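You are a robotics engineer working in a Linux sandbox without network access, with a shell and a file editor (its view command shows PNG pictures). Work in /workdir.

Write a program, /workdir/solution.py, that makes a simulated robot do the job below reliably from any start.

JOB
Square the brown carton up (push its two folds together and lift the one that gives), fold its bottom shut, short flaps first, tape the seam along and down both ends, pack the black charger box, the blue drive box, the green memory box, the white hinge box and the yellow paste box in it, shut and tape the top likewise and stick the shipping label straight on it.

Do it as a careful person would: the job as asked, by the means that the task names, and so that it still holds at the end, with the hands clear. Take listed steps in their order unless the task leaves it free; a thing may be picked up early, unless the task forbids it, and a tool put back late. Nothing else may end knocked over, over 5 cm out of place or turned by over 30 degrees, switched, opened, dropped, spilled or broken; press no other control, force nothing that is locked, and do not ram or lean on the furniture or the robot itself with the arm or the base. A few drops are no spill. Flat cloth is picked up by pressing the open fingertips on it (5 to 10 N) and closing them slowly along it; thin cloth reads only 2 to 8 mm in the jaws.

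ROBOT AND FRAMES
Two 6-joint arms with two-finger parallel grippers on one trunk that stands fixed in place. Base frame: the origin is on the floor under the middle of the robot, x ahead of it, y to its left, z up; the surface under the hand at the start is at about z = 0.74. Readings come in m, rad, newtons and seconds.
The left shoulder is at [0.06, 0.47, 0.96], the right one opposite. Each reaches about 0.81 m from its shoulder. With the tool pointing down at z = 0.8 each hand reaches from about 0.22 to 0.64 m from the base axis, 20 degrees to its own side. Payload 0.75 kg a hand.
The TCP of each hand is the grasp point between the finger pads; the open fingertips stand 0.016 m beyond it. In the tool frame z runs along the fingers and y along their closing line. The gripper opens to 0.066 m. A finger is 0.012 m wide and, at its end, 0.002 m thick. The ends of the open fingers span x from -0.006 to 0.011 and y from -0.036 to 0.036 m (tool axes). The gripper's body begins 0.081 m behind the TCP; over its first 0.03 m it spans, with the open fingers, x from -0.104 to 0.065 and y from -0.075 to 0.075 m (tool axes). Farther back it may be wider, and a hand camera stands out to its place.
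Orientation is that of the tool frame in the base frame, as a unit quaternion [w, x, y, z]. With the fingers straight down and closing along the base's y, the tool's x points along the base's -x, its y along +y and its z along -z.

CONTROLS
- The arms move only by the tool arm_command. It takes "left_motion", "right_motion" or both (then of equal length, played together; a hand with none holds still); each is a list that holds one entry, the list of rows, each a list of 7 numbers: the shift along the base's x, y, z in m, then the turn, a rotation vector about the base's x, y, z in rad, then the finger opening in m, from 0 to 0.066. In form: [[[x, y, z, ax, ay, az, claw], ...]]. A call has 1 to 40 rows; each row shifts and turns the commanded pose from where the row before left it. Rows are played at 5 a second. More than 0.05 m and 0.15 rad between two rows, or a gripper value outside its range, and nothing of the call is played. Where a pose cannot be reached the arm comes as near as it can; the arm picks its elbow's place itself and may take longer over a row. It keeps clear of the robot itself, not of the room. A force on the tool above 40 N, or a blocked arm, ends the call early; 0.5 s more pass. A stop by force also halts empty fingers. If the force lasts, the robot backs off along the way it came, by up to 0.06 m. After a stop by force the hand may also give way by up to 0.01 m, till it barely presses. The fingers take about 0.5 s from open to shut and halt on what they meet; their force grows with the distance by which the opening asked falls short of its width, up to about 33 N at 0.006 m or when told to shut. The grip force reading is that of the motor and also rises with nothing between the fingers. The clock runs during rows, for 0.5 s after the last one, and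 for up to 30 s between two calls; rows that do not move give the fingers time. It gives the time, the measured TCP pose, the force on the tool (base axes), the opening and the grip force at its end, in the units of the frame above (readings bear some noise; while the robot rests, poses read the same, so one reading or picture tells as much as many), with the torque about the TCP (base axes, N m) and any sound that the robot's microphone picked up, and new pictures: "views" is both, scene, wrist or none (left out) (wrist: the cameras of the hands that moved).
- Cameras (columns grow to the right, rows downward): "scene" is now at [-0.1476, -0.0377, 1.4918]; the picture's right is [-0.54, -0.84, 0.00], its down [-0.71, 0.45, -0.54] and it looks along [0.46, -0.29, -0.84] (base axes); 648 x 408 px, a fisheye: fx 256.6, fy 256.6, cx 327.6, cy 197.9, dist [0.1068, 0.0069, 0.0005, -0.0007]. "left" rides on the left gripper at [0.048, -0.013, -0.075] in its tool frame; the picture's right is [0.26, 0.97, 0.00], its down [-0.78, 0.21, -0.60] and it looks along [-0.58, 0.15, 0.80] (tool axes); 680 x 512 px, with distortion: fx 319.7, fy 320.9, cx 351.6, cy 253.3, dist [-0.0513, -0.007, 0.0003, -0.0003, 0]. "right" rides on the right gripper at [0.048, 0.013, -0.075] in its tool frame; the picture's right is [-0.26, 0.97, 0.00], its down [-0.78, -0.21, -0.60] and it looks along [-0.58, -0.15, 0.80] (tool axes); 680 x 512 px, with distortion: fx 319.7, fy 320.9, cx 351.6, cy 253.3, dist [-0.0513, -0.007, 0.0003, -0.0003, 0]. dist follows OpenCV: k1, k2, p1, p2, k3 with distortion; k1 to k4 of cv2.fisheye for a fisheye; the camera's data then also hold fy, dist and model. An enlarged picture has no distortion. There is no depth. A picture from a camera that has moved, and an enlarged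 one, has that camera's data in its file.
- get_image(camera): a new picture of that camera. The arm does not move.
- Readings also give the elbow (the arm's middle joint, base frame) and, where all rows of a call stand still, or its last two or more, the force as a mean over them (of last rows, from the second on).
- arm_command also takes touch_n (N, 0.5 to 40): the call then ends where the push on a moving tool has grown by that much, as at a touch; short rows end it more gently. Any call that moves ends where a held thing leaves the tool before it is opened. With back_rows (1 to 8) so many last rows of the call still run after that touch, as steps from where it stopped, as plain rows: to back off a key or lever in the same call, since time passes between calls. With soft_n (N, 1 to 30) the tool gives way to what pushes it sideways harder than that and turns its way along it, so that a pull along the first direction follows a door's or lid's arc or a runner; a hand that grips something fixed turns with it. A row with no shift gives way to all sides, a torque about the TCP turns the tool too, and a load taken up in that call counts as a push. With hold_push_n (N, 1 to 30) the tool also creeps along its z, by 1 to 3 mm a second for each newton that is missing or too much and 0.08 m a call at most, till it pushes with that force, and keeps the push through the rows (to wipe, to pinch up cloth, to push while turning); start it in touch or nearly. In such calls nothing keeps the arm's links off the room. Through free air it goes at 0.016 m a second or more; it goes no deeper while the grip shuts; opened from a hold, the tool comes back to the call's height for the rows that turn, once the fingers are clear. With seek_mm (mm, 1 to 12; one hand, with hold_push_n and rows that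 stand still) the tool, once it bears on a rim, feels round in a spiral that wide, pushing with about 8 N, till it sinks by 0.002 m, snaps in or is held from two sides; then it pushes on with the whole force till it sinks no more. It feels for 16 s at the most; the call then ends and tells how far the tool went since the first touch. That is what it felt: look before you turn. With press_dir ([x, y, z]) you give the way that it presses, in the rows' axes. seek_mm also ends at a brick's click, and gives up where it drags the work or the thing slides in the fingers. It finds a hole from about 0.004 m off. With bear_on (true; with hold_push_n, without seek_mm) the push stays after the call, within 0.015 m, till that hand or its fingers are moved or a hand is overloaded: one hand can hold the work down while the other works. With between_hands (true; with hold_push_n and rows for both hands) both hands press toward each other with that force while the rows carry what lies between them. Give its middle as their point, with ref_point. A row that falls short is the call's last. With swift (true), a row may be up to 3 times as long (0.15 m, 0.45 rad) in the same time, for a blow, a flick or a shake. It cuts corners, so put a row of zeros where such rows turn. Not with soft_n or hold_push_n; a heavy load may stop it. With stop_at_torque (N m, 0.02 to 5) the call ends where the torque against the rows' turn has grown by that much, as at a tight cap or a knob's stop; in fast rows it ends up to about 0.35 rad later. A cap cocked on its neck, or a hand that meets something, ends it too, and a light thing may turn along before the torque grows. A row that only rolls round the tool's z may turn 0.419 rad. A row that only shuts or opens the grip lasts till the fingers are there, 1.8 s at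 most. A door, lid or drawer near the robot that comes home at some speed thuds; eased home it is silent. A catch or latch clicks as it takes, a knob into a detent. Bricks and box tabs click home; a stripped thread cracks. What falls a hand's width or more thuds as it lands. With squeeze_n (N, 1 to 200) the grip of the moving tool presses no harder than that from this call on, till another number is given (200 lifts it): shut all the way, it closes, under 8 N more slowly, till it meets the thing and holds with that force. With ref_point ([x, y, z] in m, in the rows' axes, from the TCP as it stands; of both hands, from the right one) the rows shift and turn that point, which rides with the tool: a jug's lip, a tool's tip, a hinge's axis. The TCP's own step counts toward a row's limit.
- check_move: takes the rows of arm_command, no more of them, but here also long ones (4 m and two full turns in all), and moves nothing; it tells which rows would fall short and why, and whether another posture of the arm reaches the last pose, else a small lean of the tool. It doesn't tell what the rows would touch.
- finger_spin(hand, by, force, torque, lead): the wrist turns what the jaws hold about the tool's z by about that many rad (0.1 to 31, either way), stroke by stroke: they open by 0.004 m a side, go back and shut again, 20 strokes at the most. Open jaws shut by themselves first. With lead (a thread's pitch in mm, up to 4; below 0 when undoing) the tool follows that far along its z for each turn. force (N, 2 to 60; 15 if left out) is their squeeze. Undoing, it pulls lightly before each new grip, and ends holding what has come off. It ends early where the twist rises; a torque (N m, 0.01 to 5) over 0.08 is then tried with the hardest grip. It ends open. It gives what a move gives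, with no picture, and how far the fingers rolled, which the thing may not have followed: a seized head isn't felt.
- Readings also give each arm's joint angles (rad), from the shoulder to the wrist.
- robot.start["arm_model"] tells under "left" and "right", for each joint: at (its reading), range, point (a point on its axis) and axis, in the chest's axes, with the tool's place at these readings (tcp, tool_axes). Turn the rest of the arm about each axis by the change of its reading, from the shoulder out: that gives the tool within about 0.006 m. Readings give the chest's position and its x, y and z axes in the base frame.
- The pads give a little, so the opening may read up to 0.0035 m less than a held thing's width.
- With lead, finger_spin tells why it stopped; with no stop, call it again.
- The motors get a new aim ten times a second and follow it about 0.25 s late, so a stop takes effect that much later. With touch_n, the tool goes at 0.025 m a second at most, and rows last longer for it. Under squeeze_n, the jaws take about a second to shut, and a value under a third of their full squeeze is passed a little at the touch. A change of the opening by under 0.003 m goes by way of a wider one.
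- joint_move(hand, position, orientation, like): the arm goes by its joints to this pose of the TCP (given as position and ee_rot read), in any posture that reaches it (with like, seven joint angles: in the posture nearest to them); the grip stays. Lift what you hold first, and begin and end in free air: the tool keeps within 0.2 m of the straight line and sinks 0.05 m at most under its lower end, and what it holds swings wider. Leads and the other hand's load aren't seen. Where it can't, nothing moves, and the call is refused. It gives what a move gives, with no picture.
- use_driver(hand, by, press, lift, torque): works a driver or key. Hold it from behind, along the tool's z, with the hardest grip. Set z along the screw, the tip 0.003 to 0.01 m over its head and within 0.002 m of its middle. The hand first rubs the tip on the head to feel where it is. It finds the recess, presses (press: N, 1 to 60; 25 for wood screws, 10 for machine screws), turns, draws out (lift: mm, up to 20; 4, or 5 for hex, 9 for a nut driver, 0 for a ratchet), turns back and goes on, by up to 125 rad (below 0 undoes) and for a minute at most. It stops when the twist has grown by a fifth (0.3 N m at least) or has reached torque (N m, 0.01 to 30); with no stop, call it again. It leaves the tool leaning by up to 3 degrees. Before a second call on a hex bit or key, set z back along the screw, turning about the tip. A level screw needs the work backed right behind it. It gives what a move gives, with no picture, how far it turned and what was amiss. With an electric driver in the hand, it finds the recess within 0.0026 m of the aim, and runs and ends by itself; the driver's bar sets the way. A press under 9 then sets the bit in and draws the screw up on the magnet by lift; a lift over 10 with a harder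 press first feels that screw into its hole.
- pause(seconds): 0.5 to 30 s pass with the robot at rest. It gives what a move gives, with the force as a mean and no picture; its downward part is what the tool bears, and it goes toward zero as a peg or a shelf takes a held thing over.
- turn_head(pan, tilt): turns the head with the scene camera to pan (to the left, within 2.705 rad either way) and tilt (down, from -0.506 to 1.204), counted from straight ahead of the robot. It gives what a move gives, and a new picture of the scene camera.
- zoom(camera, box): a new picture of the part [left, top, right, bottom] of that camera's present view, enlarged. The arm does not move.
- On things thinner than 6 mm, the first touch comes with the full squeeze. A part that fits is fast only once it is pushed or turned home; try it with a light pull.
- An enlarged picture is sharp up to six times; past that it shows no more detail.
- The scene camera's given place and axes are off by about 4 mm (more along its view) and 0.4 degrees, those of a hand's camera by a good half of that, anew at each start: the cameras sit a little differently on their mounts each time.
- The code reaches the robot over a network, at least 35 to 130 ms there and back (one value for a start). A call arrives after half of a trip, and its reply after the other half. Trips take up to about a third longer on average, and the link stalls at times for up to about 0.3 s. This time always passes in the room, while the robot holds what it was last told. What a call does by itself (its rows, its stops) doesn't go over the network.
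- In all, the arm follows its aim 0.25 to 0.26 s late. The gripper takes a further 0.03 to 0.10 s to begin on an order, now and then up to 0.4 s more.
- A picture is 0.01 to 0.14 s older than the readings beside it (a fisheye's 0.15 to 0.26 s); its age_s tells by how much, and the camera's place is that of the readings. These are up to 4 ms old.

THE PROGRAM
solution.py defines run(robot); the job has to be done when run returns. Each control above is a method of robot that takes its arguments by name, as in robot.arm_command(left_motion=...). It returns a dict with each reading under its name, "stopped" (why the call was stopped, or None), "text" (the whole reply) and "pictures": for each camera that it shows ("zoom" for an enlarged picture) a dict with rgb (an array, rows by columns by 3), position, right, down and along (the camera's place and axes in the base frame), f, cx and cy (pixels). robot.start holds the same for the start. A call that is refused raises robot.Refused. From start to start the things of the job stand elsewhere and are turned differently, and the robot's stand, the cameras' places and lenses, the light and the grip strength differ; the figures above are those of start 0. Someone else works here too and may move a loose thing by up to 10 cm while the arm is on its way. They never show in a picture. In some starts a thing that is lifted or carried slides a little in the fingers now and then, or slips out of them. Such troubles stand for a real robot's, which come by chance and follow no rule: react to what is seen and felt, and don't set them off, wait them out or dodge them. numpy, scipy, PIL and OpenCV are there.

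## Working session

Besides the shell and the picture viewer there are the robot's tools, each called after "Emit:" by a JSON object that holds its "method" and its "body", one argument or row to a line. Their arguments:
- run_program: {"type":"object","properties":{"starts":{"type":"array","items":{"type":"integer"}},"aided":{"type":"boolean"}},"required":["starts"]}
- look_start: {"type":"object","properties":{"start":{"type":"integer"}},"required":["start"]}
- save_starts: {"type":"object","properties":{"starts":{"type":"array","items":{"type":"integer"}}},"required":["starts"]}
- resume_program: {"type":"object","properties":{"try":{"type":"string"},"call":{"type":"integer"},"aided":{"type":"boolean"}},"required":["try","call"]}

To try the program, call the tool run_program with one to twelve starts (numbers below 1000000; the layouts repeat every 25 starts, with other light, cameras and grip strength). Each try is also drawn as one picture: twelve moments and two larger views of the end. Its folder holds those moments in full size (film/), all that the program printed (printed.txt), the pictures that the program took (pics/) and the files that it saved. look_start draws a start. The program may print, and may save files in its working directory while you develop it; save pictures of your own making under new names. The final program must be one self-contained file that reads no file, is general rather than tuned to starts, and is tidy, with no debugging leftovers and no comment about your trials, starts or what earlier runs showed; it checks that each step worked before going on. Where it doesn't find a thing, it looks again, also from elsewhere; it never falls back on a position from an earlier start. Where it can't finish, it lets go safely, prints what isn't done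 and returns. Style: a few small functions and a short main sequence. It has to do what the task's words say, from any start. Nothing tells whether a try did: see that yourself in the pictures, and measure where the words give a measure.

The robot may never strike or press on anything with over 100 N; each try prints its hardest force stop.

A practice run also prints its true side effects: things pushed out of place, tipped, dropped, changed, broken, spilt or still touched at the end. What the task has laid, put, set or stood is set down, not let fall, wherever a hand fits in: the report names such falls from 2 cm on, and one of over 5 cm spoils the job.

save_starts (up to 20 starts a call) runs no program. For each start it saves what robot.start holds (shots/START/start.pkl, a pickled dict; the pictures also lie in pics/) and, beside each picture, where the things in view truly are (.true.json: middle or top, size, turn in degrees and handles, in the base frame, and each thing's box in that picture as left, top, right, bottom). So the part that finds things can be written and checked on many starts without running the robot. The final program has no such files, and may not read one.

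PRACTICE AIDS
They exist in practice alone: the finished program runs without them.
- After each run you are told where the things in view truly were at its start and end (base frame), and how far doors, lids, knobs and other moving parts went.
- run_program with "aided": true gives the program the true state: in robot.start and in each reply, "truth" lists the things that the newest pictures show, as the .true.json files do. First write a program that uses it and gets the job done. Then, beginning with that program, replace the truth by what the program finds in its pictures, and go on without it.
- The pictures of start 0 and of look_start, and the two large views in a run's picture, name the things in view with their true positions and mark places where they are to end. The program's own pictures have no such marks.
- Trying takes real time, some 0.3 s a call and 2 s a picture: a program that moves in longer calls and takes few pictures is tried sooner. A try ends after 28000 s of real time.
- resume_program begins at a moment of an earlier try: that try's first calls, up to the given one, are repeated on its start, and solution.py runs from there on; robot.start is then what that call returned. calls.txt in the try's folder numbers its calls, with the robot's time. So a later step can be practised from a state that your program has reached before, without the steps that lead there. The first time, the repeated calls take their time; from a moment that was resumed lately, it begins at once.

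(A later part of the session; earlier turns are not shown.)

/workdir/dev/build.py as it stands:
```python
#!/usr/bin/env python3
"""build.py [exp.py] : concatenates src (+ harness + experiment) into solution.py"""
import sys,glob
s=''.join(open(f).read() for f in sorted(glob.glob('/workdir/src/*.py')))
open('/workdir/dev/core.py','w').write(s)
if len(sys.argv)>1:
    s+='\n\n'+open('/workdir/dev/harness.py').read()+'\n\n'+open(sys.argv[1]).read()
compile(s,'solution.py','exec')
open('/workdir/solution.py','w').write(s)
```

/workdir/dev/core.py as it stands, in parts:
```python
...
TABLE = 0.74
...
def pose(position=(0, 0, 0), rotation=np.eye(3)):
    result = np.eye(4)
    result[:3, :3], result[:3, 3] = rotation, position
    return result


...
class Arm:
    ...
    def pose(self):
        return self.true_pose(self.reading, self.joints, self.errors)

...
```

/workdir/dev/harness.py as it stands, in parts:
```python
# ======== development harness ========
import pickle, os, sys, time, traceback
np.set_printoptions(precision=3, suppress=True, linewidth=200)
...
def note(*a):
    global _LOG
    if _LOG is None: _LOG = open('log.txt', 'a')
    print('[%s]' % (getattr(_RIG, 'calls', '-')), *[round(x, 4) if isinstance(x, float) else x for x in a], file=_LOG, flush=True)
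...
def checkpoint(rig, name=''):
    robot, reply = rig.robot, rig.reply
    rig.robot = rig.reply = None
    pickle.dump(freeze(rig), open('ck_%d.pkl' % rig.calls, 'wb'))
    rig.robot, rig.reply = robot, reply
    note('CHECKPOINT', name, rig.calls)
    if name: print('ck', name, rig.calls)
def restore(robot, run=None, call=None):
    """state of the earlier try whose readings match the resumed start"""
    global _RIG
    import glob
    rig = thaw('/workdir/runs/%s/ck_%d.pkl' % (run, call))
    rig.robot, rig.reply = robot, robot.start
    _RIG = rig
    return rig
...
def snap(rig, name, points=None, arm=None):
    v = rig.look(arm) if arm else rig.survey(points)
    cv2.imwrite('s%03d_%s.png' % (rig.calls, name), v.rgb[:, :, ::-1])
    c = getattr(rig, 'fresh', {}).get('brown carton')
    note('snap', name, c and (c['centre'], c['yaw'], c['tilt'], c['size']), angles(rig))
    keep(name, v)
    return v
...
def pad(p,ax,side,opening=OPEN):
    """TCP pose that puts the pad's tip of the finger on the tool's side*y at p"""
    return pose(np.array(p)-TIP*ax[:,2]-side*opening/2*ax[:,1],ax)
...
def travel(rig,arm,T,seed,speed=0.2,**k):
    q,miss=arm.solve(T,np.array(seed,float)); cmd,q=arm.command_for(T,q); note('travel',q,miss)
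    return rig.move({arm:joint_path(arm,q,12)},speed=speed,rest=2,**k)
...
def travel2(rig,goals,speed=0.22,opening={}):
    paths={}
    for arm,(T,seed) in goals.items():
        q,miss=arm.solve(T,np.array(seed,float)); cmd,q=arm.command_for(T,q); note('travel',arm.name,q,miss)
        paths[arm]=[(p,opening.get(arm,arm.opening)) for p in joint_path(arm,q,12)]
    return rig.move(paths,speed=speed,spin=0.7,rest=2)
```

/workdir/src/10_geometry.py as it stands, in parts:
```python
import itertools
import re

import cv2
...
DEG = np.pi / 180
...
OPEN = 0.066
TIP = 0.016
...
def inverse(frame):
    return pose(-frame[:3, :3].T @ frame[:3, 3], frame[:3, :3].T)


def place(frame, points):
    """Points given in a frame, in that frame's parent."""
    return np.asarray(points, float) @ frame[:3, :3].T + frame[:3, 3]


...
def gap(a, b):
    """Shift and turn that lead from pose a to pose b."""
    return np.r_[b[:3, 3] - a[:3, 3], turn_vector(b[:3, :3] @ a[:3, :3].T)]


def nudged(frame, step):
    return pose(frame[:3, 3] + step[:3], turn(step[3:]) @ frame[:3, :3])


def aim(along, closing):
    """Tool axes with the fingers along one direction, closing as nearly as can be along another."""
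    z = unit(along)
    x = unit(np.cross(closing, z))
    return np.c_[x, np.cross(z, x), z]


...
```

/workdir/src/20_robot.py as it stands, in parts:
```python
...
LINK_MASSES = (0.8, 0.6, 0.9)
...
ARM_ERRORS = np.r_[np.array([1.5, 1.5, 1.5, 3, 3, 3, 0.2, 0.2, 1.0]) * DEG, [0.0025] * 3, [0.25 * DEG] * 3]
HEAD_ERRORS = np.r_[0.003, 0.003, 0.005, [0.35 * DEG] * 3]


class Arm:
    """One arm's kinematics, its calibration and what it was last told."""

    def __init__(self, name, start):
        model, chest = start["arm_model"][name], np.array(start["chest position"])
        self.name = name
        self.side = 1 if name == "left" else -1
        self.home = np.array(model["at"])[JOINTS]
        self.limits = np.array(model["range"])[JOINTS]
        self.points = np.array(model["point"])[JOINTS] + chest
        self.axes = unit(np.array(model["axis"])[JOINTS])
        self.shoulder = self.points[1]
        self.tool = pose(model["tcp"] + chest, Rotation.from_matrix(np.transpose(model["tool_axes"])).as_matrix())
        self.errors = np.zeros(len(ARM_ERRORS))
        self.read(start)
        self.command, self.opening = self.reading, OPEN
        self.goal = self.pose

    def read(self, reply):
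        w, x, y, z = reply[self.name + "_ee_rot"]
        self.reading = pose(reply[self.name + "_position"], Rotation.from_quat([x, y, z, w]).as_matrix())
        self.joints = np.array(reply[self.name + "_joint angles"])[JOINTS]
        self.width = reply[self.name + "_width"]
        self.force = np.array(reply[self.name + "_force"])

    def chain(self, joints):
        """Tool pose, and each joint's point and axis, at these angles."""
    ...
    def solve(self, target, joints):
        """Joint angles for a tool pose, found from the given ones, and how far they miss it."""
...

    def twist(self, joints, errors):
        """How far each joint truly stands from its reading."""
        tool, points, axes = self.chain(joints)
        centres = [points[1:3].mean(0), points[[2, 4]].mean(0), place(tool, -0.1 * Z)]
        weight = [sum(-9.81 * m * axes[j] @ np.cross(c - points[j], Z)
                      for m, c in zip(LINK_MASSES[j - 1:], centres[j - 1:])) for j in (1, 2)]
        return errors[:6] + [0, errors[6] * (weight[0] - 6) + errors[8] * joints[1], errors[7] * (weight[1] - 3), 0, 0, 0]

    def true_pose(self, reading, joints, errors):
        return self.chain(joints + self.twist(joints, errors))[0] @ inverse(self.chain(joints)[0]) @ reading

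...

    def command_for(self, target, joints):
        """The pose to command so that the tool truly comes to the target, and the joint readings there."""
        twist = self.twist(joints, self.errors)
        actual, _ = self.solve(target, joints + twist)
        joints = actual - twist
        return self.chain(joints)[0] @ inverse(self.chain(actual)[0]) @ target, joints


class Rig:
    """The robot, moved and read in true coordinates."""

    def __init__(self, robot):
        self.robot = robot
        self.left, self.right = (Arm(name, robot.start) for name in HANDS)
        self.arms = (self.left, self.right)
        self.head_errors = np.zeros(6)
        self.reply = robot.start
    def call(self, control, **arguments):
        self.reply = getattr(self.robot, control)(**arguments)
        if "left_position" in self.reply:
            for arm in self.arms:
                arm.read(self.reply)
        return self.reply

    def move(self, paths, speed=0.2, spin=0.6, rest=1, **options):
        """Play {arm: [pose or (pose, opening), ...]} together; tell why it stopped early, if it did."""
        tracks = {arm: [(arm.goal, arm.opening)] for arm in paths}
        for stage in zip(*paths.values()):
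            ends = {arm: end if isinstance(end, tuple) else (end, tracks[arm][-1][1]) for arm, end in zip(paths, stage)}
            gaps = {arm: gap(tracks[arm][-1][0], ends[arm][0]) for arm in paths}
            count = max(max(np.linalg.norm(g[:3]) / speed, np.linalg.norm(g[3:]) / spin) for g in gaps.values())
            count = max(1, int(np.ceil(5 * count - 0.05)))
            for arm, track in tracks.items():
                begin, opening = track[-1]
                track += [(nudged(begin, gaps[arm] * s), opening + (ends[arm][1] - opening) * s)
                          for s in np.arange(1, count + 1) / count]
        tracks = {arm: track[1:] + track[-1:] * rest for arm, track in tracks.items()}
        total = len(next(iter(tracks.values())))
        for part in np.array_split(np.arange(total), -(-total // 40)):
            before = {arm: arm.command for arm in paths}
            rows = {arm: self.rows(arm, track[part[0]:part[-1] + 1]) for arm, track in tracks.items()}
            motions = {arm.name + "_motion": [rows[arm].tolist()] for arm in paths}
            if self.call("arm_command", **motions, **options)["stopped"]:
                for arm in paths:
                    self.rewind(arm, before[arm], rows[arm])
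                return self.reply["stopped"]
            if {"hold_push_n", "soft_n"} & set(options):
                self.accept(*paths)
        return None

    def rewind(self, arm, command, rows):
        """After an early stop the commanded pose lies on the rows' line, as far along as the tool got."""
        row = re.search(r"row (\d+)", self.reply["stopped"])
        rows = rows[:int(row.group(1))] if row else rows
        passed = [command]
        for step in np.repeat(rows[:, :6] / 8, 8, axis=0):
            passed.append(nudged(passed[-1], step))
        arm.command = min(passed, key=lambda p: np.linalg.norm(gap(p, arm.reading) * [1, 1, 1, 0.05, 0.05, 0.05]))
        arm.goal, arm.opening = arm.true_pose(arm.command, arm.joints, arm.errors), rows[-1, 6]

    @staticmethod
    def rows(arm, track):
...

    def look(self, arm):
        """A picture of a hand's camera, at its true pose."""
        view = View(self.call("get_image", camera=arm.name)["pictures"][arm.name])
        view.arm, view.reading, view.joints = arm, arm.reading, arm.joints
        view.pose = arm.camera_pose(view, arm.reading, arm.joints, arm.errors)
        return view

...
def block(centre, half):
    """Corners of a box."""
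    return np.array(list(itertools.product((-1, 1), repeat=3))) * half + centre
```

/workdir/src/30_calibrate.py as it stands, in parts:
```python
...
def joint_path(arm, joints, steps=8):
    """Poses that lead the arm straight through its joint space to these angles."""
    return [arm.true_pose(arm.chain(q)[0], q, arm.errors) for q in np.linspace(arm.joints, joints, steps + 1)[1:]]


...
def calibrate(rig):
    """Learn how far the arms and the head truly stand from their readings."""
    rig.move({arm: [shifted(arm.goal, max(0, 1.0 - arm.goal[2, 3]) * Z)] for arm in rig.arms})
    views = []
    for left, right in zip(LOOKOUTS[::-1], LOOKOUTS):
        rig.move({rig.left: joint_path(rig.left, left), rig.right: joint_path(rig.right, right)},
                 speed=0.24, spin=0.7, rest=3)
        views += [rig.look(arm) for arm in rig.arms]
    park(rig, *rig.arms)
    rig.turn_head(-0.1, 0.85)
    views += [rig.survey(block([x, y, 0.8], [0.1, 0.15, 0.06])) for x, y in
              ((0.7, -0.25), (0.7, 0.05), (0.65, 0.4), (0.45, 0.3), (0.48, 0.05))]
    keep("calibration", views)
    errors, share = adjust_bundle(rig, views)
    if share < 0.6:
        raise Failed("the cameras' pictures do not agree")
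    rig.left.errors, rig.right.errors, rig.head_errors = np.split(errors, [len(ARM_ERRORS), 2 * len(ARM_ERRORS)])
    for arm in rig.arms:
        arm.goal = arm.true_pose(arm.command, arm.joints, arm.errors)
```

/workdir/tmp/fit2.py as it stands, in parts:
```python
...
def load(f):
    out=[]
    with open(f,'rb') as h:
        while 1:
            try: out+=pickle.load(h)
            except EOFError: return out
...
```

View /workdir/tmp/a.png

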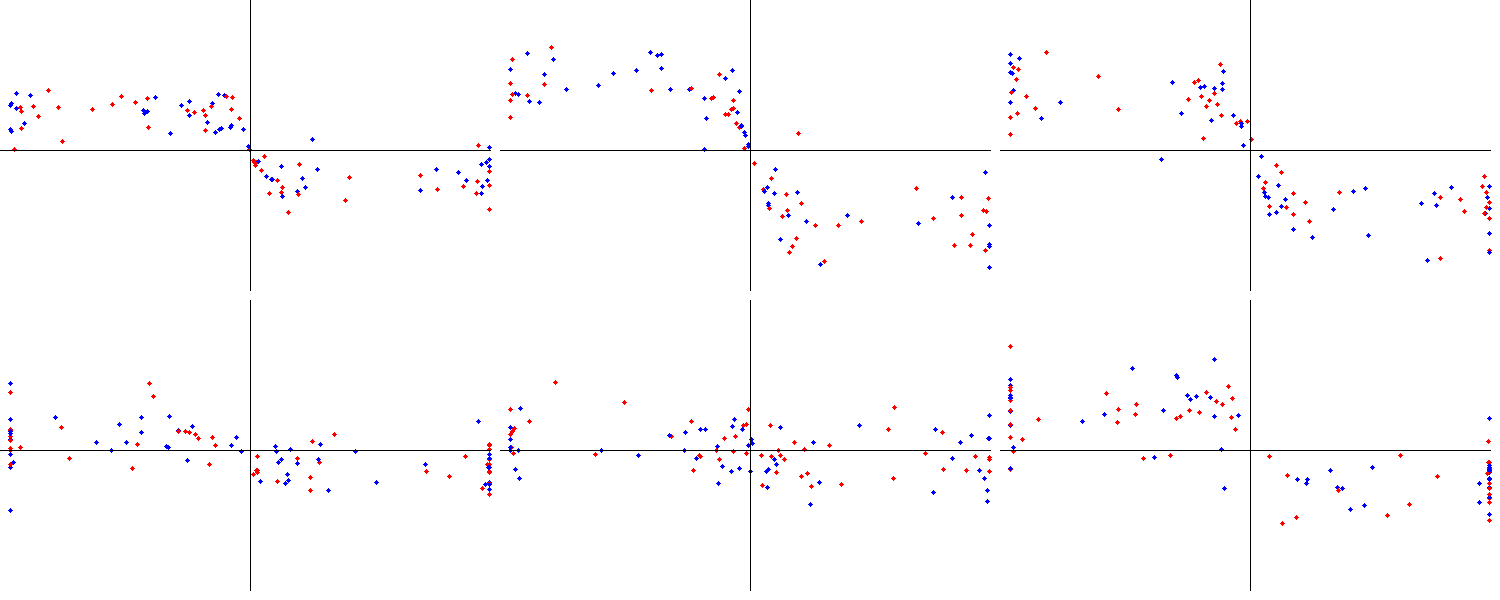

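```bash
cd /workdir; cp -r src tmp/src_v0; python3 - <<'E'
s=open('src/20_robot.py').read()
s=s.replace('''HEAD_ERRORS = np.r_[0.003, 0.003, 0.005, [0.35 * DEG] * 3]
''','''HEAD_ERRORS = np.r_[0.003, 0.003, 0.005, [0.35 * DEG] * 3]
# How far a joint gives per N m, and how far friction holds it back, idle and per N m.
GIVE = np.array([14.5, 3.0, 2.7, 11.0, 8.0, 25.0]) / 1000
DRAG = np.array([[4.2, 2.0, 5.8, 1.8, 1.2, 4.5], [0.0, 1.5, 0.6, 0.0, 0.0, 0.0]]) / 1000

Aim = collections.namedtuple("Aim", "pose opening push", defaults=(None, None, None))
''')
s=s.replace('''        self.command, self.opening = self.reading, OPEN
        self.goal = self.pose
''','''        self.opening, self.push, self.load = OPEN, np.zeros(3), (0.0, np.zeros(3))
        self.accept()

    def accept(self):
        """Take the pose that has been reached as the commanded one."""
        self.command, self.goal, self.plan, self.trend = self.reading, self.pose, self.joints, np.zeros(6)
        self.unsure = True
''')
a=s.index('    def twist(self'); b=s.index('    def true_pose')
s=s[:a]+'''    def weight(self, joints):
        """The torque of the arm's own weight on each joint."""
        tool, points, axes = self.chain(joints)
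        centres = [points[1:3].mean(0), points[[2, 4]].mean(0), place(tool, -0.11 * Z)]
        return sum(-9.81 * mass * (axes * np.cross(centre - points, Z)).sum(1) * (np.arange(6) <= last)
                   for mass, centre, last in zip(LINK_MASSES, centres, (1, 2, 5)))

    def twist(self, joints, errors):
        """How far each joint truly stands from its reading."""
        weight = self.weight(joints)
        return errors[:6] + [0, errors[6] * (weight[1] - 6) + errors[8] * joints[1], errors[7] * (weight[2] - 3), 0, 0, 0]

'''+s[b:]
a=s.index('    def command_for'); b=s.index('class Rig')
s=s[:a]+'''    def posture(self, target, joints):
        """The joint readings with which the tool truly is at the target, and how far they miss it."""
        twist = self.twist(joints, self.errors)
        actual, miss = self.solve(target, joints + twist)
        return actual - twist, miss

    def row(self, aim):
        """The next row toward an aim, allowing for calibration, sag, friction and the wanted push."""
        joints, _ = self.posture(aim.pose, self.plan)
        self.trend = np.clip(self.trend + (joints - self.plan) / 0.002, -1, 1)
        tool, points, axes = self.chain(joints)
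        torque = self.weight(joints)
        for force, point in ((-self.load[0] * Z, self.load[1]), (-aim.push, TIP * Z)):
            torque += (axes * np.cross(place(tool, point) - points, force)).sum(1)
        lead = self.trend * (DRAG[0] + DRAG[1] * np.abs(torque)) - GIVE * torque
        command = self.chain(joints + lead)[0] @ inverse(self.true_pose(tool, joints, self.errors)) @ aim.pose
        step = gap(self.command, command)
        step /= max(1, np.linalg.norm(step[:3]) / 0.049, np.linalg.norm(step[3:]) / 0.148)
        self.command, self.plan = nudged(self.command, step), joints
        self.goal, self.opening, self.push = aim
        return np.r_[step, np.clip(aim.opening, 0, OPEN)].tolist()


'''+s[b:]
a=s.index('    def move(self'); b=s.index('    def look(self')
s=s[:a]+'''    def move(self, paths, speed=0.2, spin=0.6, rest=1, **options):
        """Play {arm: [pose or Aim, ...]} together; tell why it fell short, if it did."""
        tracks = {arm: [Aim(arm.goal, arm.opening, arm.push)] for arm in paths}
        for stage in zip(*paths.values()):
            ends = [end if isinstance(end, Aim) else Aim(end) for end in stage]
            begins = [track[-1] for track in tracks.values()]
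            ends = [Aim(*(old if new is None else new for old, new in zip(*pair))) for pair in zip(begins, ends)]
            gaps = [gap(begin.pose, end.pose) for begin, end in zip(begins, ends)]
            seconds = max(max(np.linalg.norm(g[:3]) / speed, np.linalg.norm(g[3:]) / spin,
                              np.linalg.norm(end.push - begin.push) / 15) for g, begin, end in zip(gaps, begins, ends))
            count = max(1, int(np.ceil(5 * seconds - 0.05)))
            for track, begin, end, g in zip(tracks.values(), begins, ends, gaps):
                track += [Aim(nudged(begin.pose, g * s), *(a + (b - a) * s for a, b in zip(begin[1:], end[1:])))
                          for s in np.arange(1, count + 1) / count]
        tracks = {arm: track[1:] + track[-1:] * rest for arm, track in tracks.items()}
        total = len(next(iter(tracks.values())))
        for part in np.array_split(np.arange(total), -(-total // 40)):
            motions = {arm.name + "_motion": [[arm.row(track[k]) for k in part]] for arm, track in tracks.items()}
            reply = self.call("arm_command", **motions, **options)
            if reply["stopped"] or "out of reach" in reply["text"]:
                for arm in paths:
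                    arm.accept()
                    arm.push = np.zeros(3)
                return reply["stopped"] or "out of reach"
        return None

    def sync(self, arm):
        """In free air, make sure that the robot's commanded pose is the one kept here."""
        x, y, z, w = Rotation.from_matrix(arm.command[:3, :3]).as_quat()
        self.call("joint_move", hand=arm.name, position=arm.command[:3, 3].tolist(), orientation=[w, x, y, z],
                  like=np.insert(arm.joints, 2, 0).tolist())
        arm.unsure = False

    def grip(self, arm, opening, **options):
        return self.move({arm: [Aim(opening=opening)]}, rest=2, **options)

'''+s[b:]
open('src/20_robot.py','w').write(s)
s=open('src/10_geometry.py').read().replace('import itertools\nimport re\n','import collections\nimport itertools\n')
open('src/10_geometry.py','w').write(s)
s=open('src/30_calibrate.py').read()
s=s.replace('np.linspace(arm.joints, joints','np.linspace(arm.plan, joints')
s=s.replace('''    views = []
    for left''','''    for arm in rig.arms:
        rig.sync(arm)
    views = []
    for left''')
s=s.replace("arm.goal = arm.true_pose(arm.command, arm.joints, arm.errors)","arm.goal = joint_path(arm, arm.plan, 1)[0]")
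open('src/30_calibrate.py','w').write(s)
s=open('dev/harness.py').read()
s=s.replace('import pickle, os,','import re, pickle, os,')
s=s.replace("""q,miss=arm.solve(T,np.array(seed,float)); cmd,q=arm.command_for(T,q); note('travel',q,miss)""","q,miss=arm.posture(T,arm.posture(T,np.array(seed,float))[0]); note('travel',q,miss)")
s=s.replace("""q,miss=arm.solve(T,np.array(seed,float)); cmd,q=arm.command_for(T,q); note('travel',arm.name,q,miss)""","q,miss=arm.posture(T,arm.posture(T,np.array(seed,float))[0]); note('travel',arm.name,q,miss)")
s=s.replace("[(p,opening.get(arm,arm.opening)) for","[Aim(p,opening.get(arm,arm.opening)) for")
open('dev/harness.py','w').write(s)
E
cat > dev/e.py <<'E'
def run(robot):
    rig=Rig(robot); calibrate(rig); snap(rig,'all',block([0.5,-0.1,0.78],[0.22,0.45,0.04])); checkpoint(rig,'cal')
E
python3 dev/build.py dev/e.py; grep -n "re\." src/*.py | head
```

```text
src/10_geometry.py:96:        self.model = picture.get("model")
src/10_geometry.py:98:        self.focal = np.array([picture["f"], picture.get("fy", picture["f"])], float)
src/20_robot.py:159:        """In free air, make sure that the robot's commanded pose is the one kept here."""
```

Emit:
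{"method": "run_program", "body": {
  "starts": [19,1],
  "aided": true
}}

```text
start 19: the program ran to its end; ended at 50 s after 35 calls; force stops 0; side effects: none; picture: runs/026_start19/film.png
truly, at the start (base frame, m): brown carton middle [0.46, -0.025, 0.742], turned -90.0 degrees; black charger box middle [0.313, 0.214, 0.758], turned -87.0 degrees; brown carton inside top [0.415, -0.025, 0.833], turned -90.0 degrees; blue drive box middle [0.425, 0.274, 0.751], turned 50.0 degrees; green memory box middle [0.642, 0.118, 0.749], turned -72.0 degrees; white hinge box middle [0.668, -0.095, 0.754], turned 164.0 degrees; yellow paste box middle [0.648, -0.287, 0.751], turned -82.0 degrees; shipping label middle [0.558, 0.25, 0.815], turned -90.0 degrees; brown carton back bottom flap middle [0.364, -0.205, 0.752], turned to 0.0 degrees (shut 90.0, open 0.0); label feeder middle [0.581, 0.25, 0.777], turned -90.0 degrees; brown carton back wall middle [0.46, -0.205, 0.752], turned to 178.0 degrees (shut 90.0, open 0.0); brown carton front bottom flap middle [0.364, -0.025, 0.742], turned to 0.0 degrees (shut 90.0, open 0.0); brown carton left bottom flap middle [0.368, 0.005, 0.749], turned to 0.0 degrees (shut 90.0, open 0.0); lithium cell middle [0.396, 0.393, 0.755], turned 90.0 degrees; lithium cell middle [0.434, 0.393, 0.755], turned -90.0 degrees; brown carton left wall middle [0.46, 0.005, 0.749], turned to 2.0 degrees (shut 90.0, open 0.0)
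truly, at the end (base frame, m): brown carton middle [0.46, -0.025, 0.742], turned -90.0 degrees; black charger box middle [0.313, 0.214, 0.758], turned -87.0 degrees; brown carton inside top [0.415, -0.025, 0.833], turned -90.0 degrees; blue drive box middle [0.425, 0.274, 0.751], turned 50.0 degrees; green memory box middle [0.642, 0.118, 0.749], turned -72.0 degrees; white hinge box middle [0.668, -0.095, 0.754], turned 164.0 degrees; yellow paste box middle [0.648, -0.287, 0.751], turned -82.0 degrees; shipping label middle [0.558, 0.25, 0.815], turned -90.0 degrees; lithium cell middle [0.396, 0.477, 0.755], turned -90.0 degrees; lithium cell middle [0.434, 0.477, 0.755], turned -90.0 degrees; red tape gun middle [0.454, -0.466, 0.769], turned 10.0 degrees; lithium cell middle [0.396, 0.393, 0.755], turned 90.0 degrees; lithium cell middle [0.472, 0.477, 0.755], turned 90.0 degrees; lithium cell middle [0.434, 0.393, 0.755], turned -90.0 degrees; lithium cell middle [0.51, 0.477, 0.755], turned 90.0 degrees; lithium cell middle [0.472, 0.393, 0.755], turned -90.0 degrees
truly, parts that move: brown carton back bottom flap turns from 90 (shut) to 0 (open) degrees: 0 at the start, 0 to 0 on the way, 0 at the end; brown carton back wall turns from 90 (shut) to 0 (open) degrees: 178 at the start, 178 to 178 on the way, 178 at the end; brown carton front bottom flap turns from 90 (shut) to 0 (open) degrees: 0 at the start, 0 to 0 on the way, 0 at the end; brown carton left bottom flap turns from 90 (shut) to 0 (open) degrees: 0 at the start, 0 to 0 on the way, 0 at the end; brown carton left wall turns from 90 (shut) to 0 (open) degrees: 2 at the start, 2 to 2 on the way, 2 at the end; brown carton right bottom flap turns from 90 (shut) to 0 (open) degrees: -0 at the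 start, -0 to -0 on the way, -0 at the end; brown carton back top flap turns from 90 (shut) to 0 (open) degrees: 0 at the start, 0 to 0 on the way, 0 at the end; brown carton front top flap turns from 90 (shut) to 0 (open) degrees: 0 at the start, 0 to 0 on the way, 0 at the end
ck cal 35

start 1: the program ran to its end; ended at 53 s after 35 calls; force stops 0; side effects: none; picture: runs/026_start1/film.png
truly, at the start (base frame, m): brown carton middle [0.41, -0.275, 0.742], turned -90.0 degrees; black charger box middle [0.295, -0.01, 0.758], turned -87.0 degrees; brown carton inside top [0.365, -0.275, 0.833], turned -90.0 degrees; blue drive box middle [0.393, -0.063, 0.751], turned -180.0 degrees; green memory box middle [0.623, -0.124, 0.749], turned 20.0 degrees; white hinge box middle [0.637, -0.216, 0.754], turned -154.0 degrees; yellow paste box middle [0.665, -0.328, 0.751], turned 94.0 degrees; shipping label middle [0.508, 0.0, 0.815], turned -90.0 degrees; lithium cell middle [0.346, 0.143, 0.755], turned 90.0 degrees; lithium cell middle [0.384, 0.143, 0.755], turned -90.0 degrees; lithium cell middle [0.422, 0.143, 0.755], turned -90.0 degrees; brown carton left bottom flap middle [0.318, -0.245, 0.749], turned to 0.0 degrees (shut 90.0, open 0.0); label feeder middle [0.531, 0.0, 0.777], turned -90.0 degrees; lithium cell middle [0.46, 0.143, 0.755], turned -90.0 degrees; brown carton back wall middle [0.41, -0.455, 0.752], turned to 178.0 degrees (shut 90.0, open 0.0); lithium cell middle [0.346, 0.227, 0.755], turned -90.0 degrees
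truly, at the end (base frame, m): brown carton middle [0.41, -0.275, 0.742], turned -90.0 degrees; black charger box middle [0.295, -0.01, 0.758], turned -87.0 degrees; brown carton inside top [0.365, -0.275, 0.833], turned -90.0 degrees; blue drive box middle [0.393, -0.063, 0.751], turned -180.0 degrees; green memory box middle [0.623, -0.124, 0.749], turned 20.0 degrees; white hinge box middle [0.637, -0.216, 0.754], turned -154.0 degrees; yellow paste box middle [0.665, -0.328, 0.751], turned 94.0 degrees; shipping label middle [0.508, 0.0, 0.815], turned -90.0 degrees; brown carton back bottom flap middle [0.314, -0.455, 0.752], turned to 0.0 degrees (shut 90.0, open 0.0); brown carton back wall middle [0.41, -0.455, 0.752], turned to 178.0 degrees (shut 90.0, open 0.0); brown carton right bottom flap middle [0.318, -0.485, 0.745], turned to -0.0 degrees (shut 90.0, open 0.0); grey pack shell middle [0.318, 0.44, 0.746], turned -90.0 degrees; brown carton back top flap middle [0.506, -0.455, 0.752], turned to 0.0 degrees (shut 90.0, open 0.0); red tape gun middle [0.404, -0.716, 0.769], turned 10.0 degrees; brown carton front bottom flap middle [0.314, -0.275, 0.742], turned to 0.0 degrees (shut 90.0, open 0.0)
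truly, parts that move: brown carton left bottom flap turns from 90 (shut) to 0 (open) degrees: 0 at the start, 0 to 0 on the way, 0 at the end; brown carton back wall turns from 90 (shut) to 0 (open) degrees: 178 at the start, 178 to 178 on the way, 178 at the end; brown carton back bottom flap turns from 90 (shut) to 0 (open) degrees: 0 at the start, 0 to 0 on the way, 0 at the end; brown carton back top flap turns from 90 (shut) to 0 (open) degrees: 0 at the start, 0 to 0 on the way, 0 at the end; brown carton left wall turns from 90 (shut) to 0 (open) degrees: 2 at the start, 2 to 2 on the way, 2 at the end; brown carton front bottom flap turns from 90 (shut) to 0 (open) degrees: 0 at the start, 0 to 0 on the way, 0 at the end; brown carton left top flap turns from 90 (shut) to 0 (open) degrees: 0 at the start, 0 to 0 on the way, 0 at the end; brown carton front top flap turns from 90 (shut) to 0 (open) degrees: 0 at the start, 0 to 0 on the way, 0 at the end
ck cal 35
```

```bash
cd /workdir; cut -c1-250 runs/026_start19/log.txt; grep -A3 bundle runs/026_start1/log.txt | cut -c1-400
```

```text
[1] t1  L p[0.372 0.192 1.002] e[ 0 -1  2] r0.3 F[ 0 -1 -2] w65.8 q[0.7 0.2 1.5 0.  1.5 0.7] R p[ 0.323 -0.142  1.035] e[1 0 3] r0.2 F[-1  0 -1] w66.1 q[0.9 0.2 1.4 0.  1.6 0.9] 
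[2] t2  L p[0.372 0.192 1.002] e[ 1 -1  2] r0.5 F[ 0 -1  1] w65.8 q[0.7 0.2 1.5 0.  1.5 0.7] R p[ 0.324 -0.142  1.035] e[1 0 3] r0.3 F[ 0 -1 -2] w66.1 q[0.9 0.2 1.4 0.  1.6 0.9] {'hand': 'left', 'position': [0.3730933993076684, 0.191619272934332, 1.0
[3] t3  L p[0.372 0.192 1.002] e[ 1 -1  2] r0.5 F[0 0 0] w65.8 q[0.7 0.2 1.5 0.  1.5 0.7] R p[ 0.324 -0.14   1.035] e[1 1 2] r0.6 F[1 2 1] w66.1 q[0.9 0.2 1.4 0.  1.6 0.9] {'hand': 'right', 'position': [0.32309543512947275, -0.14110681989667057, 1.04
[4] t6  L p[0.267 0.406 1.059] e[0 0 0] r0.2 F[2 1 1] w65.8 q[-0.5 -0.5  2.3  0.8  1.6 -0.8] R p[ 0.327 -0.177  1.038] e[ 0  0 -1] r0.3 F[2 2 1] w66.1 q[ 0.9 -0.2  2.  -0.3  0.8  0.7] 
[7] t11  L p[0.38  0.393 0.962] e[0 0 0] r0.3 F[-2 -1  0] w65.8 q[-0.3 -0.1  2.3  1.   1.2 -1.1] R p[ 0.368 -0.291  0.962] e[0 0 0] r0.2 F[0 1 2] w66.1 q[ 0.9 -0.2  2.4 -1.2  0.7  0.3] 
[10] t14  L p[0.342 0.193 0.938] e[-1 -1  0] r0.2 F[1 0 3] w65.8 q[ 0.5 -0.1  2.3  1.2  0.6 -0.3] R p[ 0.337 -0.175  1.074] e[0 1 0] r0.1 F[-1 -2 -1] w66.1 q[ 1.1  0.1  1.6 -0.7  1.5 -1. ] 
[13] t20  L p[0.375 0.046 1.01 ] e[0 0 0] r0.2 F[-4  4 -2] w65.8 q[0.9 0.3 1.4 0.1 1.  1.4] R p[ 0.467 -0.152  0.97 ] e[ 0 -1  1] r0.2 F[-5 -6 -2] w66.1 q[ 0.8  0.7  0.9 -0.5  1.7  0.2] 
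[16] t24  L p[0.466 0.149 0.97 ] e[ 0 -1  0] r0.3 F[-5  5 -2] w65.8 q[ 0.8  0.7  0.9 -0.5  1.7  0.2] R p[ 0.374 -0.046  1.01 ] e[-1 -1 -1] r0.3 F[4 5 2] w66.1 q[0.9 0.3 1.4 0.1 1.  1.4] 
[19] t29  L p[0.338 0.176 1.073] e[ 0  1 -1] r0.2 F[ 3 -4  0] w65.8 q[ 1.1  0.1  1.6 -0.7  1.5 -1. ] R p[ 0.343 -0.195  0.937] e[ 0 -1 -1] r0.3 F[ 4  2 -1] w66.1 q[ 0.5 -0.1  2.3  1.2  0.5 -0.3] 
[22] t32  L p[0.366 0.29  0.961] e[-2  0 -1] r0.1 F[ 1 -2 -1] w65.8 q[ 0.9 -0.2  2.4 -1.2  0.7  0.3] R p[ 0.378 -0.392  0.961] e[-1  1  0] r0.4 F[-1  0 -2] w66.1 q[-0.3 -0.1  2.3  1.   1.2 -1.1] 
[25] t37  L p[0.327 0.178 1.04 ] e[0 0 0] r0.4 F[ 0  0 -2] w65.8 q[ 0.9 -0.2  2.  -0.3  0.9  0.7] R p[ 0.266 -0.405  1.06 ] e[-1  0  1] r0.1 F[ 2 -2  1] w66.1 q[-0.5 -0.5  2.3  0.8  1.6 -0.8] 
[28] t40  L p[0.344 0.498 1.116] e[-1 -1 -1] r0.2 F[ 0 -1 -2] w65.8 q[-0.1 -0.4  1.8  0.   1.5 -0.1] R p[ 0.344 -0.5    1.116] e[-1 -1 -1] r0.2 F[-4  0 -3] w66.1 q[-0.1 -0.4  1.8  0.   1.5 -0.1] 
[34] bundle 667 [ 62 149  69 173 139 197 107 168 128 230  95 179 131 156 172 151  69  41  62 103  71] 0.3393 [ 1.217  0.507 -0.466 -1.356  0.261 -0.524 -0.384  0.748  0.143 -0.899 -0.07   2.783  0.456  0.58   0.614  0.771  0.434  0.015 -1.522  0.407 
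  0.77   0.397 -0.763 -1.037 -0.878 -0.058 -0.625  1.666] [0.023 0.087 0.053 0.007 0.009 0.084 0.256 0.245 0.26  0.121 0.109 0.176 0.129 0.601 0.802 0.022 0.07  0.038 0.005 0.006 0.084 0.203 0.215 0.209 0.147 0.122 0.172 0.113 0.602 0.8   0.496 0.594
 0.277 0.225 0.142]
[35] snap all ([0.46, -0.025, 0.742], -90.0, 0, [0.24, 0.101, 0.004]) {}
[35] CHECKPOINT cal 35
[34] bundle 609 [125 115 164 173 146  86 161  81 100 135 101 118 163 124 129 147  47  53  68  41  38] 0.283 [-0.903 -0.034  0.343  0.864 -0.418  0.702 -0.093  0.182  0.16   0.09   0.05   0.586 -0.004 -0.247 -0.364  0.615  0.244 -0.213 -0.439 -0.709 -0.266 -0.037  0.048  0.064 -0.93   0.79   0.962 -0.302
  0.466  0.459  0.728 -1.13   1.8   -0.94  -2.065 -0.018] [0.022 0.061 0.03  0.005 0.007 0.084 0.208 0.187 0.212 0.124 0.094 0.163 0.121 0.605 0.8   0.02  0.075 0.039 0.006 0.007 0.084 0.25  0.231 0.259 0.125 0.087 0.173 0.116 0.601 0.801 0.43  0.612 0.203
 0.301 0.211 0.13 ]
[35] snap all ([0.41, -0.275, 0.742], -90.0, 0, [0.24, 0.101, 0.004]) {'bbf': 0, 'bw': 178, 'rbf': 0, 'btf': 0, 'fbf': 0}
```

```bash
cd /workdir
cat > dev/e.py <<'E'
def run(robot):
    rig=restore(robot,'026_start19',35); L,R=rig.arms
    c=np.array([0.46,-0.025,TABLE]); ALL=block([0.45,-0.1,0.82],[0.14,0.24,0.08])
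    def axes(A,t): return aim([0,-A.side*np.sin(t*DEG),-np.cos(t*DEG)],Y)
    aL,aR=axes(L,36),axes(R,40); W=0.012
    l0=c+[-0.01,0.13,0]; r0=c+[-0.01,-0.312,0]
    def PL(p): return pad(p,aL,1,0.004)
    def PR(p): return pad(p,aR,-1,W)
    travel2(rig,{L:(PL(l0+0.08*Z),[0.5,0.5,1.5,-0.5,1,0.5]),R:(PR(r0+0.08*Z),[0.2,0.5,1.8,0.8,1,-0.3])},opening={L:0,R:W})
    rig.move({L:[PL(l0+0.01*Z)],R:[PR(r0+0.01*Z)]},speed=0.1)
    rig.move({L:[PL(l0-0.009*Z)],R:[PR(r0-0.009*Z)]},speed=0.03,rest=2)
    zl=(L.pose@inverse(PL(l0*0)))[2,3]; zl=place(L.pose,[0,0.002,TIP])[2]; zr=place(R.pose,[0,-W/2,TIP])[2]; note('table',zl,zr)
    l0[2]=zl; r0[2]=zr-0.002*np.sin(40*DEG)
    checkpoint(rig,'table')
    for hz in (0.0098,0.004):
      for F in (25,15):
        rig.move({L:[PL(l0+0.0005*Z)],R:[PR(r0+hz*Z)]},speed=0.03)
        t=rig.truth['brown carton']['centre']; l=np.r_[l0[0],t[1]+0.122,l0[2]]; r=np.r_[r0[0],t[1]-0.2995,r0[2]+hz]
        rig.move({L:[PL(l)],R:[PR(r)]},speed=0.03)
        rig.move({L:[Aim(push=np.array([0,-F,-1.]))],R:[Aim(push=np.array([0,F,0.]))]},rest=2)
        snap(rig,'push',ALL)
        rig.move({R:[PR(r+[0,0.002,0.025])]},speed=0.03,rest=2)
        snap(rig,'lift%d_%d'%(hz*1000,F),ALL)
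        rig.move({R:[PR(r)]},speed=0.03)
        rig.move({L:[Aim(push=np.zeros(3))],R:[Aim(push=np.zeros(3))]})
        rig.move({L:[PL(l0+0.001*Z)],R:[PR(r0+hz*Z)]},speed=0.03)
        snap(rig,'back',ALL)
E
python3 dev/build.py dev/e.py
```

```text
(no output)
```

Emit:
{"method": "resume_program", "body": {
  "try": "026_start19",
  "call": 35,
  "aided": true
}}

```text
start 19: the program ran to its end; ended at 109 s after 43 calls; force stops 1, the hardest at 40 N; side effects: none; picture: runs/027_start19/film.png
truly, at the start (base frame, m): brown carton middle [0.46, -0.025, 0.742], turned -90.0 degrees; black charger box middle [0.313, 0.214, 0.758], turned -87.0 degrees; brown carton inside top [0.415, -0.025, 0.833], turned -90.0 degrees; blue drive box middle [0.425, 0.274, 0.751], turned 50.0 degrees; green memory box middle [0.642, 0.118, 0.749], turned -72.0 degrees; white hinge box middle [0.668, -0.095, 0.754], turned 164.0 degrees; yellow paste box middle [0.648, -0.287, 0.751], turned -82.0 degrees; shipping label middle [0.558, 0.25, 0.815], turned -90.0 degrees; brown carton back bottom flap middle [0.364, -0.205, 0.752], turned to 0.0 degrees (shut 90.0, open 0.0); label feeder middle [0.581, 0.25, 0.777], turned -90.0 degrees; brown carton back wall middle [0.46, -0.205, 0.752], turned to 178.0 degrees (shut 90.0, open 0.0); brown carton front bottom flap middle [0.364, -0.025, 0.742], turned to 0.0 degrees (shut 90.0, open 0.0); brown carton left bottom flap middle [0.368, 0.005, 0.749], turned to 0.0 degrees (shut 90.0, open 0.0); lithium cell middle [0.396, 0.393, 0.755], turned 90.0 degrees; lithium cell middle [0.434, 0.393, 0.755], turned -90.0 degrees; brown carton left wall middle [0.46, 0.005, 0.749], turned to 2.0 degrees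 (shut 90.0, open 0.0)
truly, at the end (base frame, m): brown carton middle [0.46, -0.025, 0.742], turned -90.0 degrees; black charger box middle [0.313, 0.214, 0.758], turned -87.0 degrees; brown carton inside top [0.415, -0.025, 0.833], turned -90.0 degrees; blue drive box middle [0.425, 0.274, 0.751], turned 50.0 degrees; green memory box middle [0.642, 0.118, 0.749], turned -72.0 degrees; white hinge box middle [0.668, -0.095, 0.754], turned 164.0 degrees; yellow paste box middle [0.648, -0.287, 0.751], turned -82.0 degrees; shipping label middle [0.558, 0.25, 0.815], turned -90.0 degrees; brown carton left wall middle [0.46, 0.005, 0.749], turned to 2.0 degrees (shut 90.0, open 0.0); brown carton right wall middle [0.46, -0.235, 0.745], turned to 2.0 degrees (shut 90.0, open 0.0); red tape gun middle [0.467, -0.463, 0.769], turned 9.0 degrees; brown carton back wall middle [0.46, -0.205, 0.752], turned to 178.0 degrees (shut 90.0, open 0.0); brown carton left bottom flap middle [0.368, 0.005, 0.749], turned to 0.0 degrees (shut 90.0, open 0.0); brown carton left top flap middle [0.552, 0.005, 0.749], turned to 0.0 degrees (shut 90.0, open 0.0); brown carton right bottom flap middle [0.368, -0.235, 0.745], turned to -0.0 degrees (shut 90.0, open 0.0); brown carton right top flap middle [0.552, -0.235, 0.745], turned to -0.0 degrees (shut 90.0, open 0.0)
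truly, parts that move: brown carton back bottom flap turns from 90 (shut) to 0 (open) degrees: 0 at the start, 0 to 0 on the way, 0 at the end; brown carton back wall turns from 90 (shut) to 0 (open) degrees: 178 at the start, 178 to 178 on the way, 178 at the end; brown carton front bottom flap turns from 90 (shut) to 0 (open) degrees: 0 at the start, 0 to 0 on the way, 0 at the end; brown carton left bottom flap turns from 90 (shut) to 0 (open) degrees: 0 at the start, 0 to 0 on the way, 0 at the end; brown carton left wall turns from 90 (shut) to 0 (open) degrees: 2 at the start, 2 to 2 on the way, 2 at the end; brown carton back top flap turns from 90 (shut) to 0 (open) degrees: 0 at the start, 0 to 0 on the way, 0 at the end; brown carton front top flap turns from 90 (shut) to 0 (open) degrees: 0 at the start, 0 to 0 on the way, 0 at the end; brown carton left top flap turns from 90 (shut) to 0 (open) degrees: 0 at the start, 0 to 0 on the way, 0 at the end
ck table 38
```

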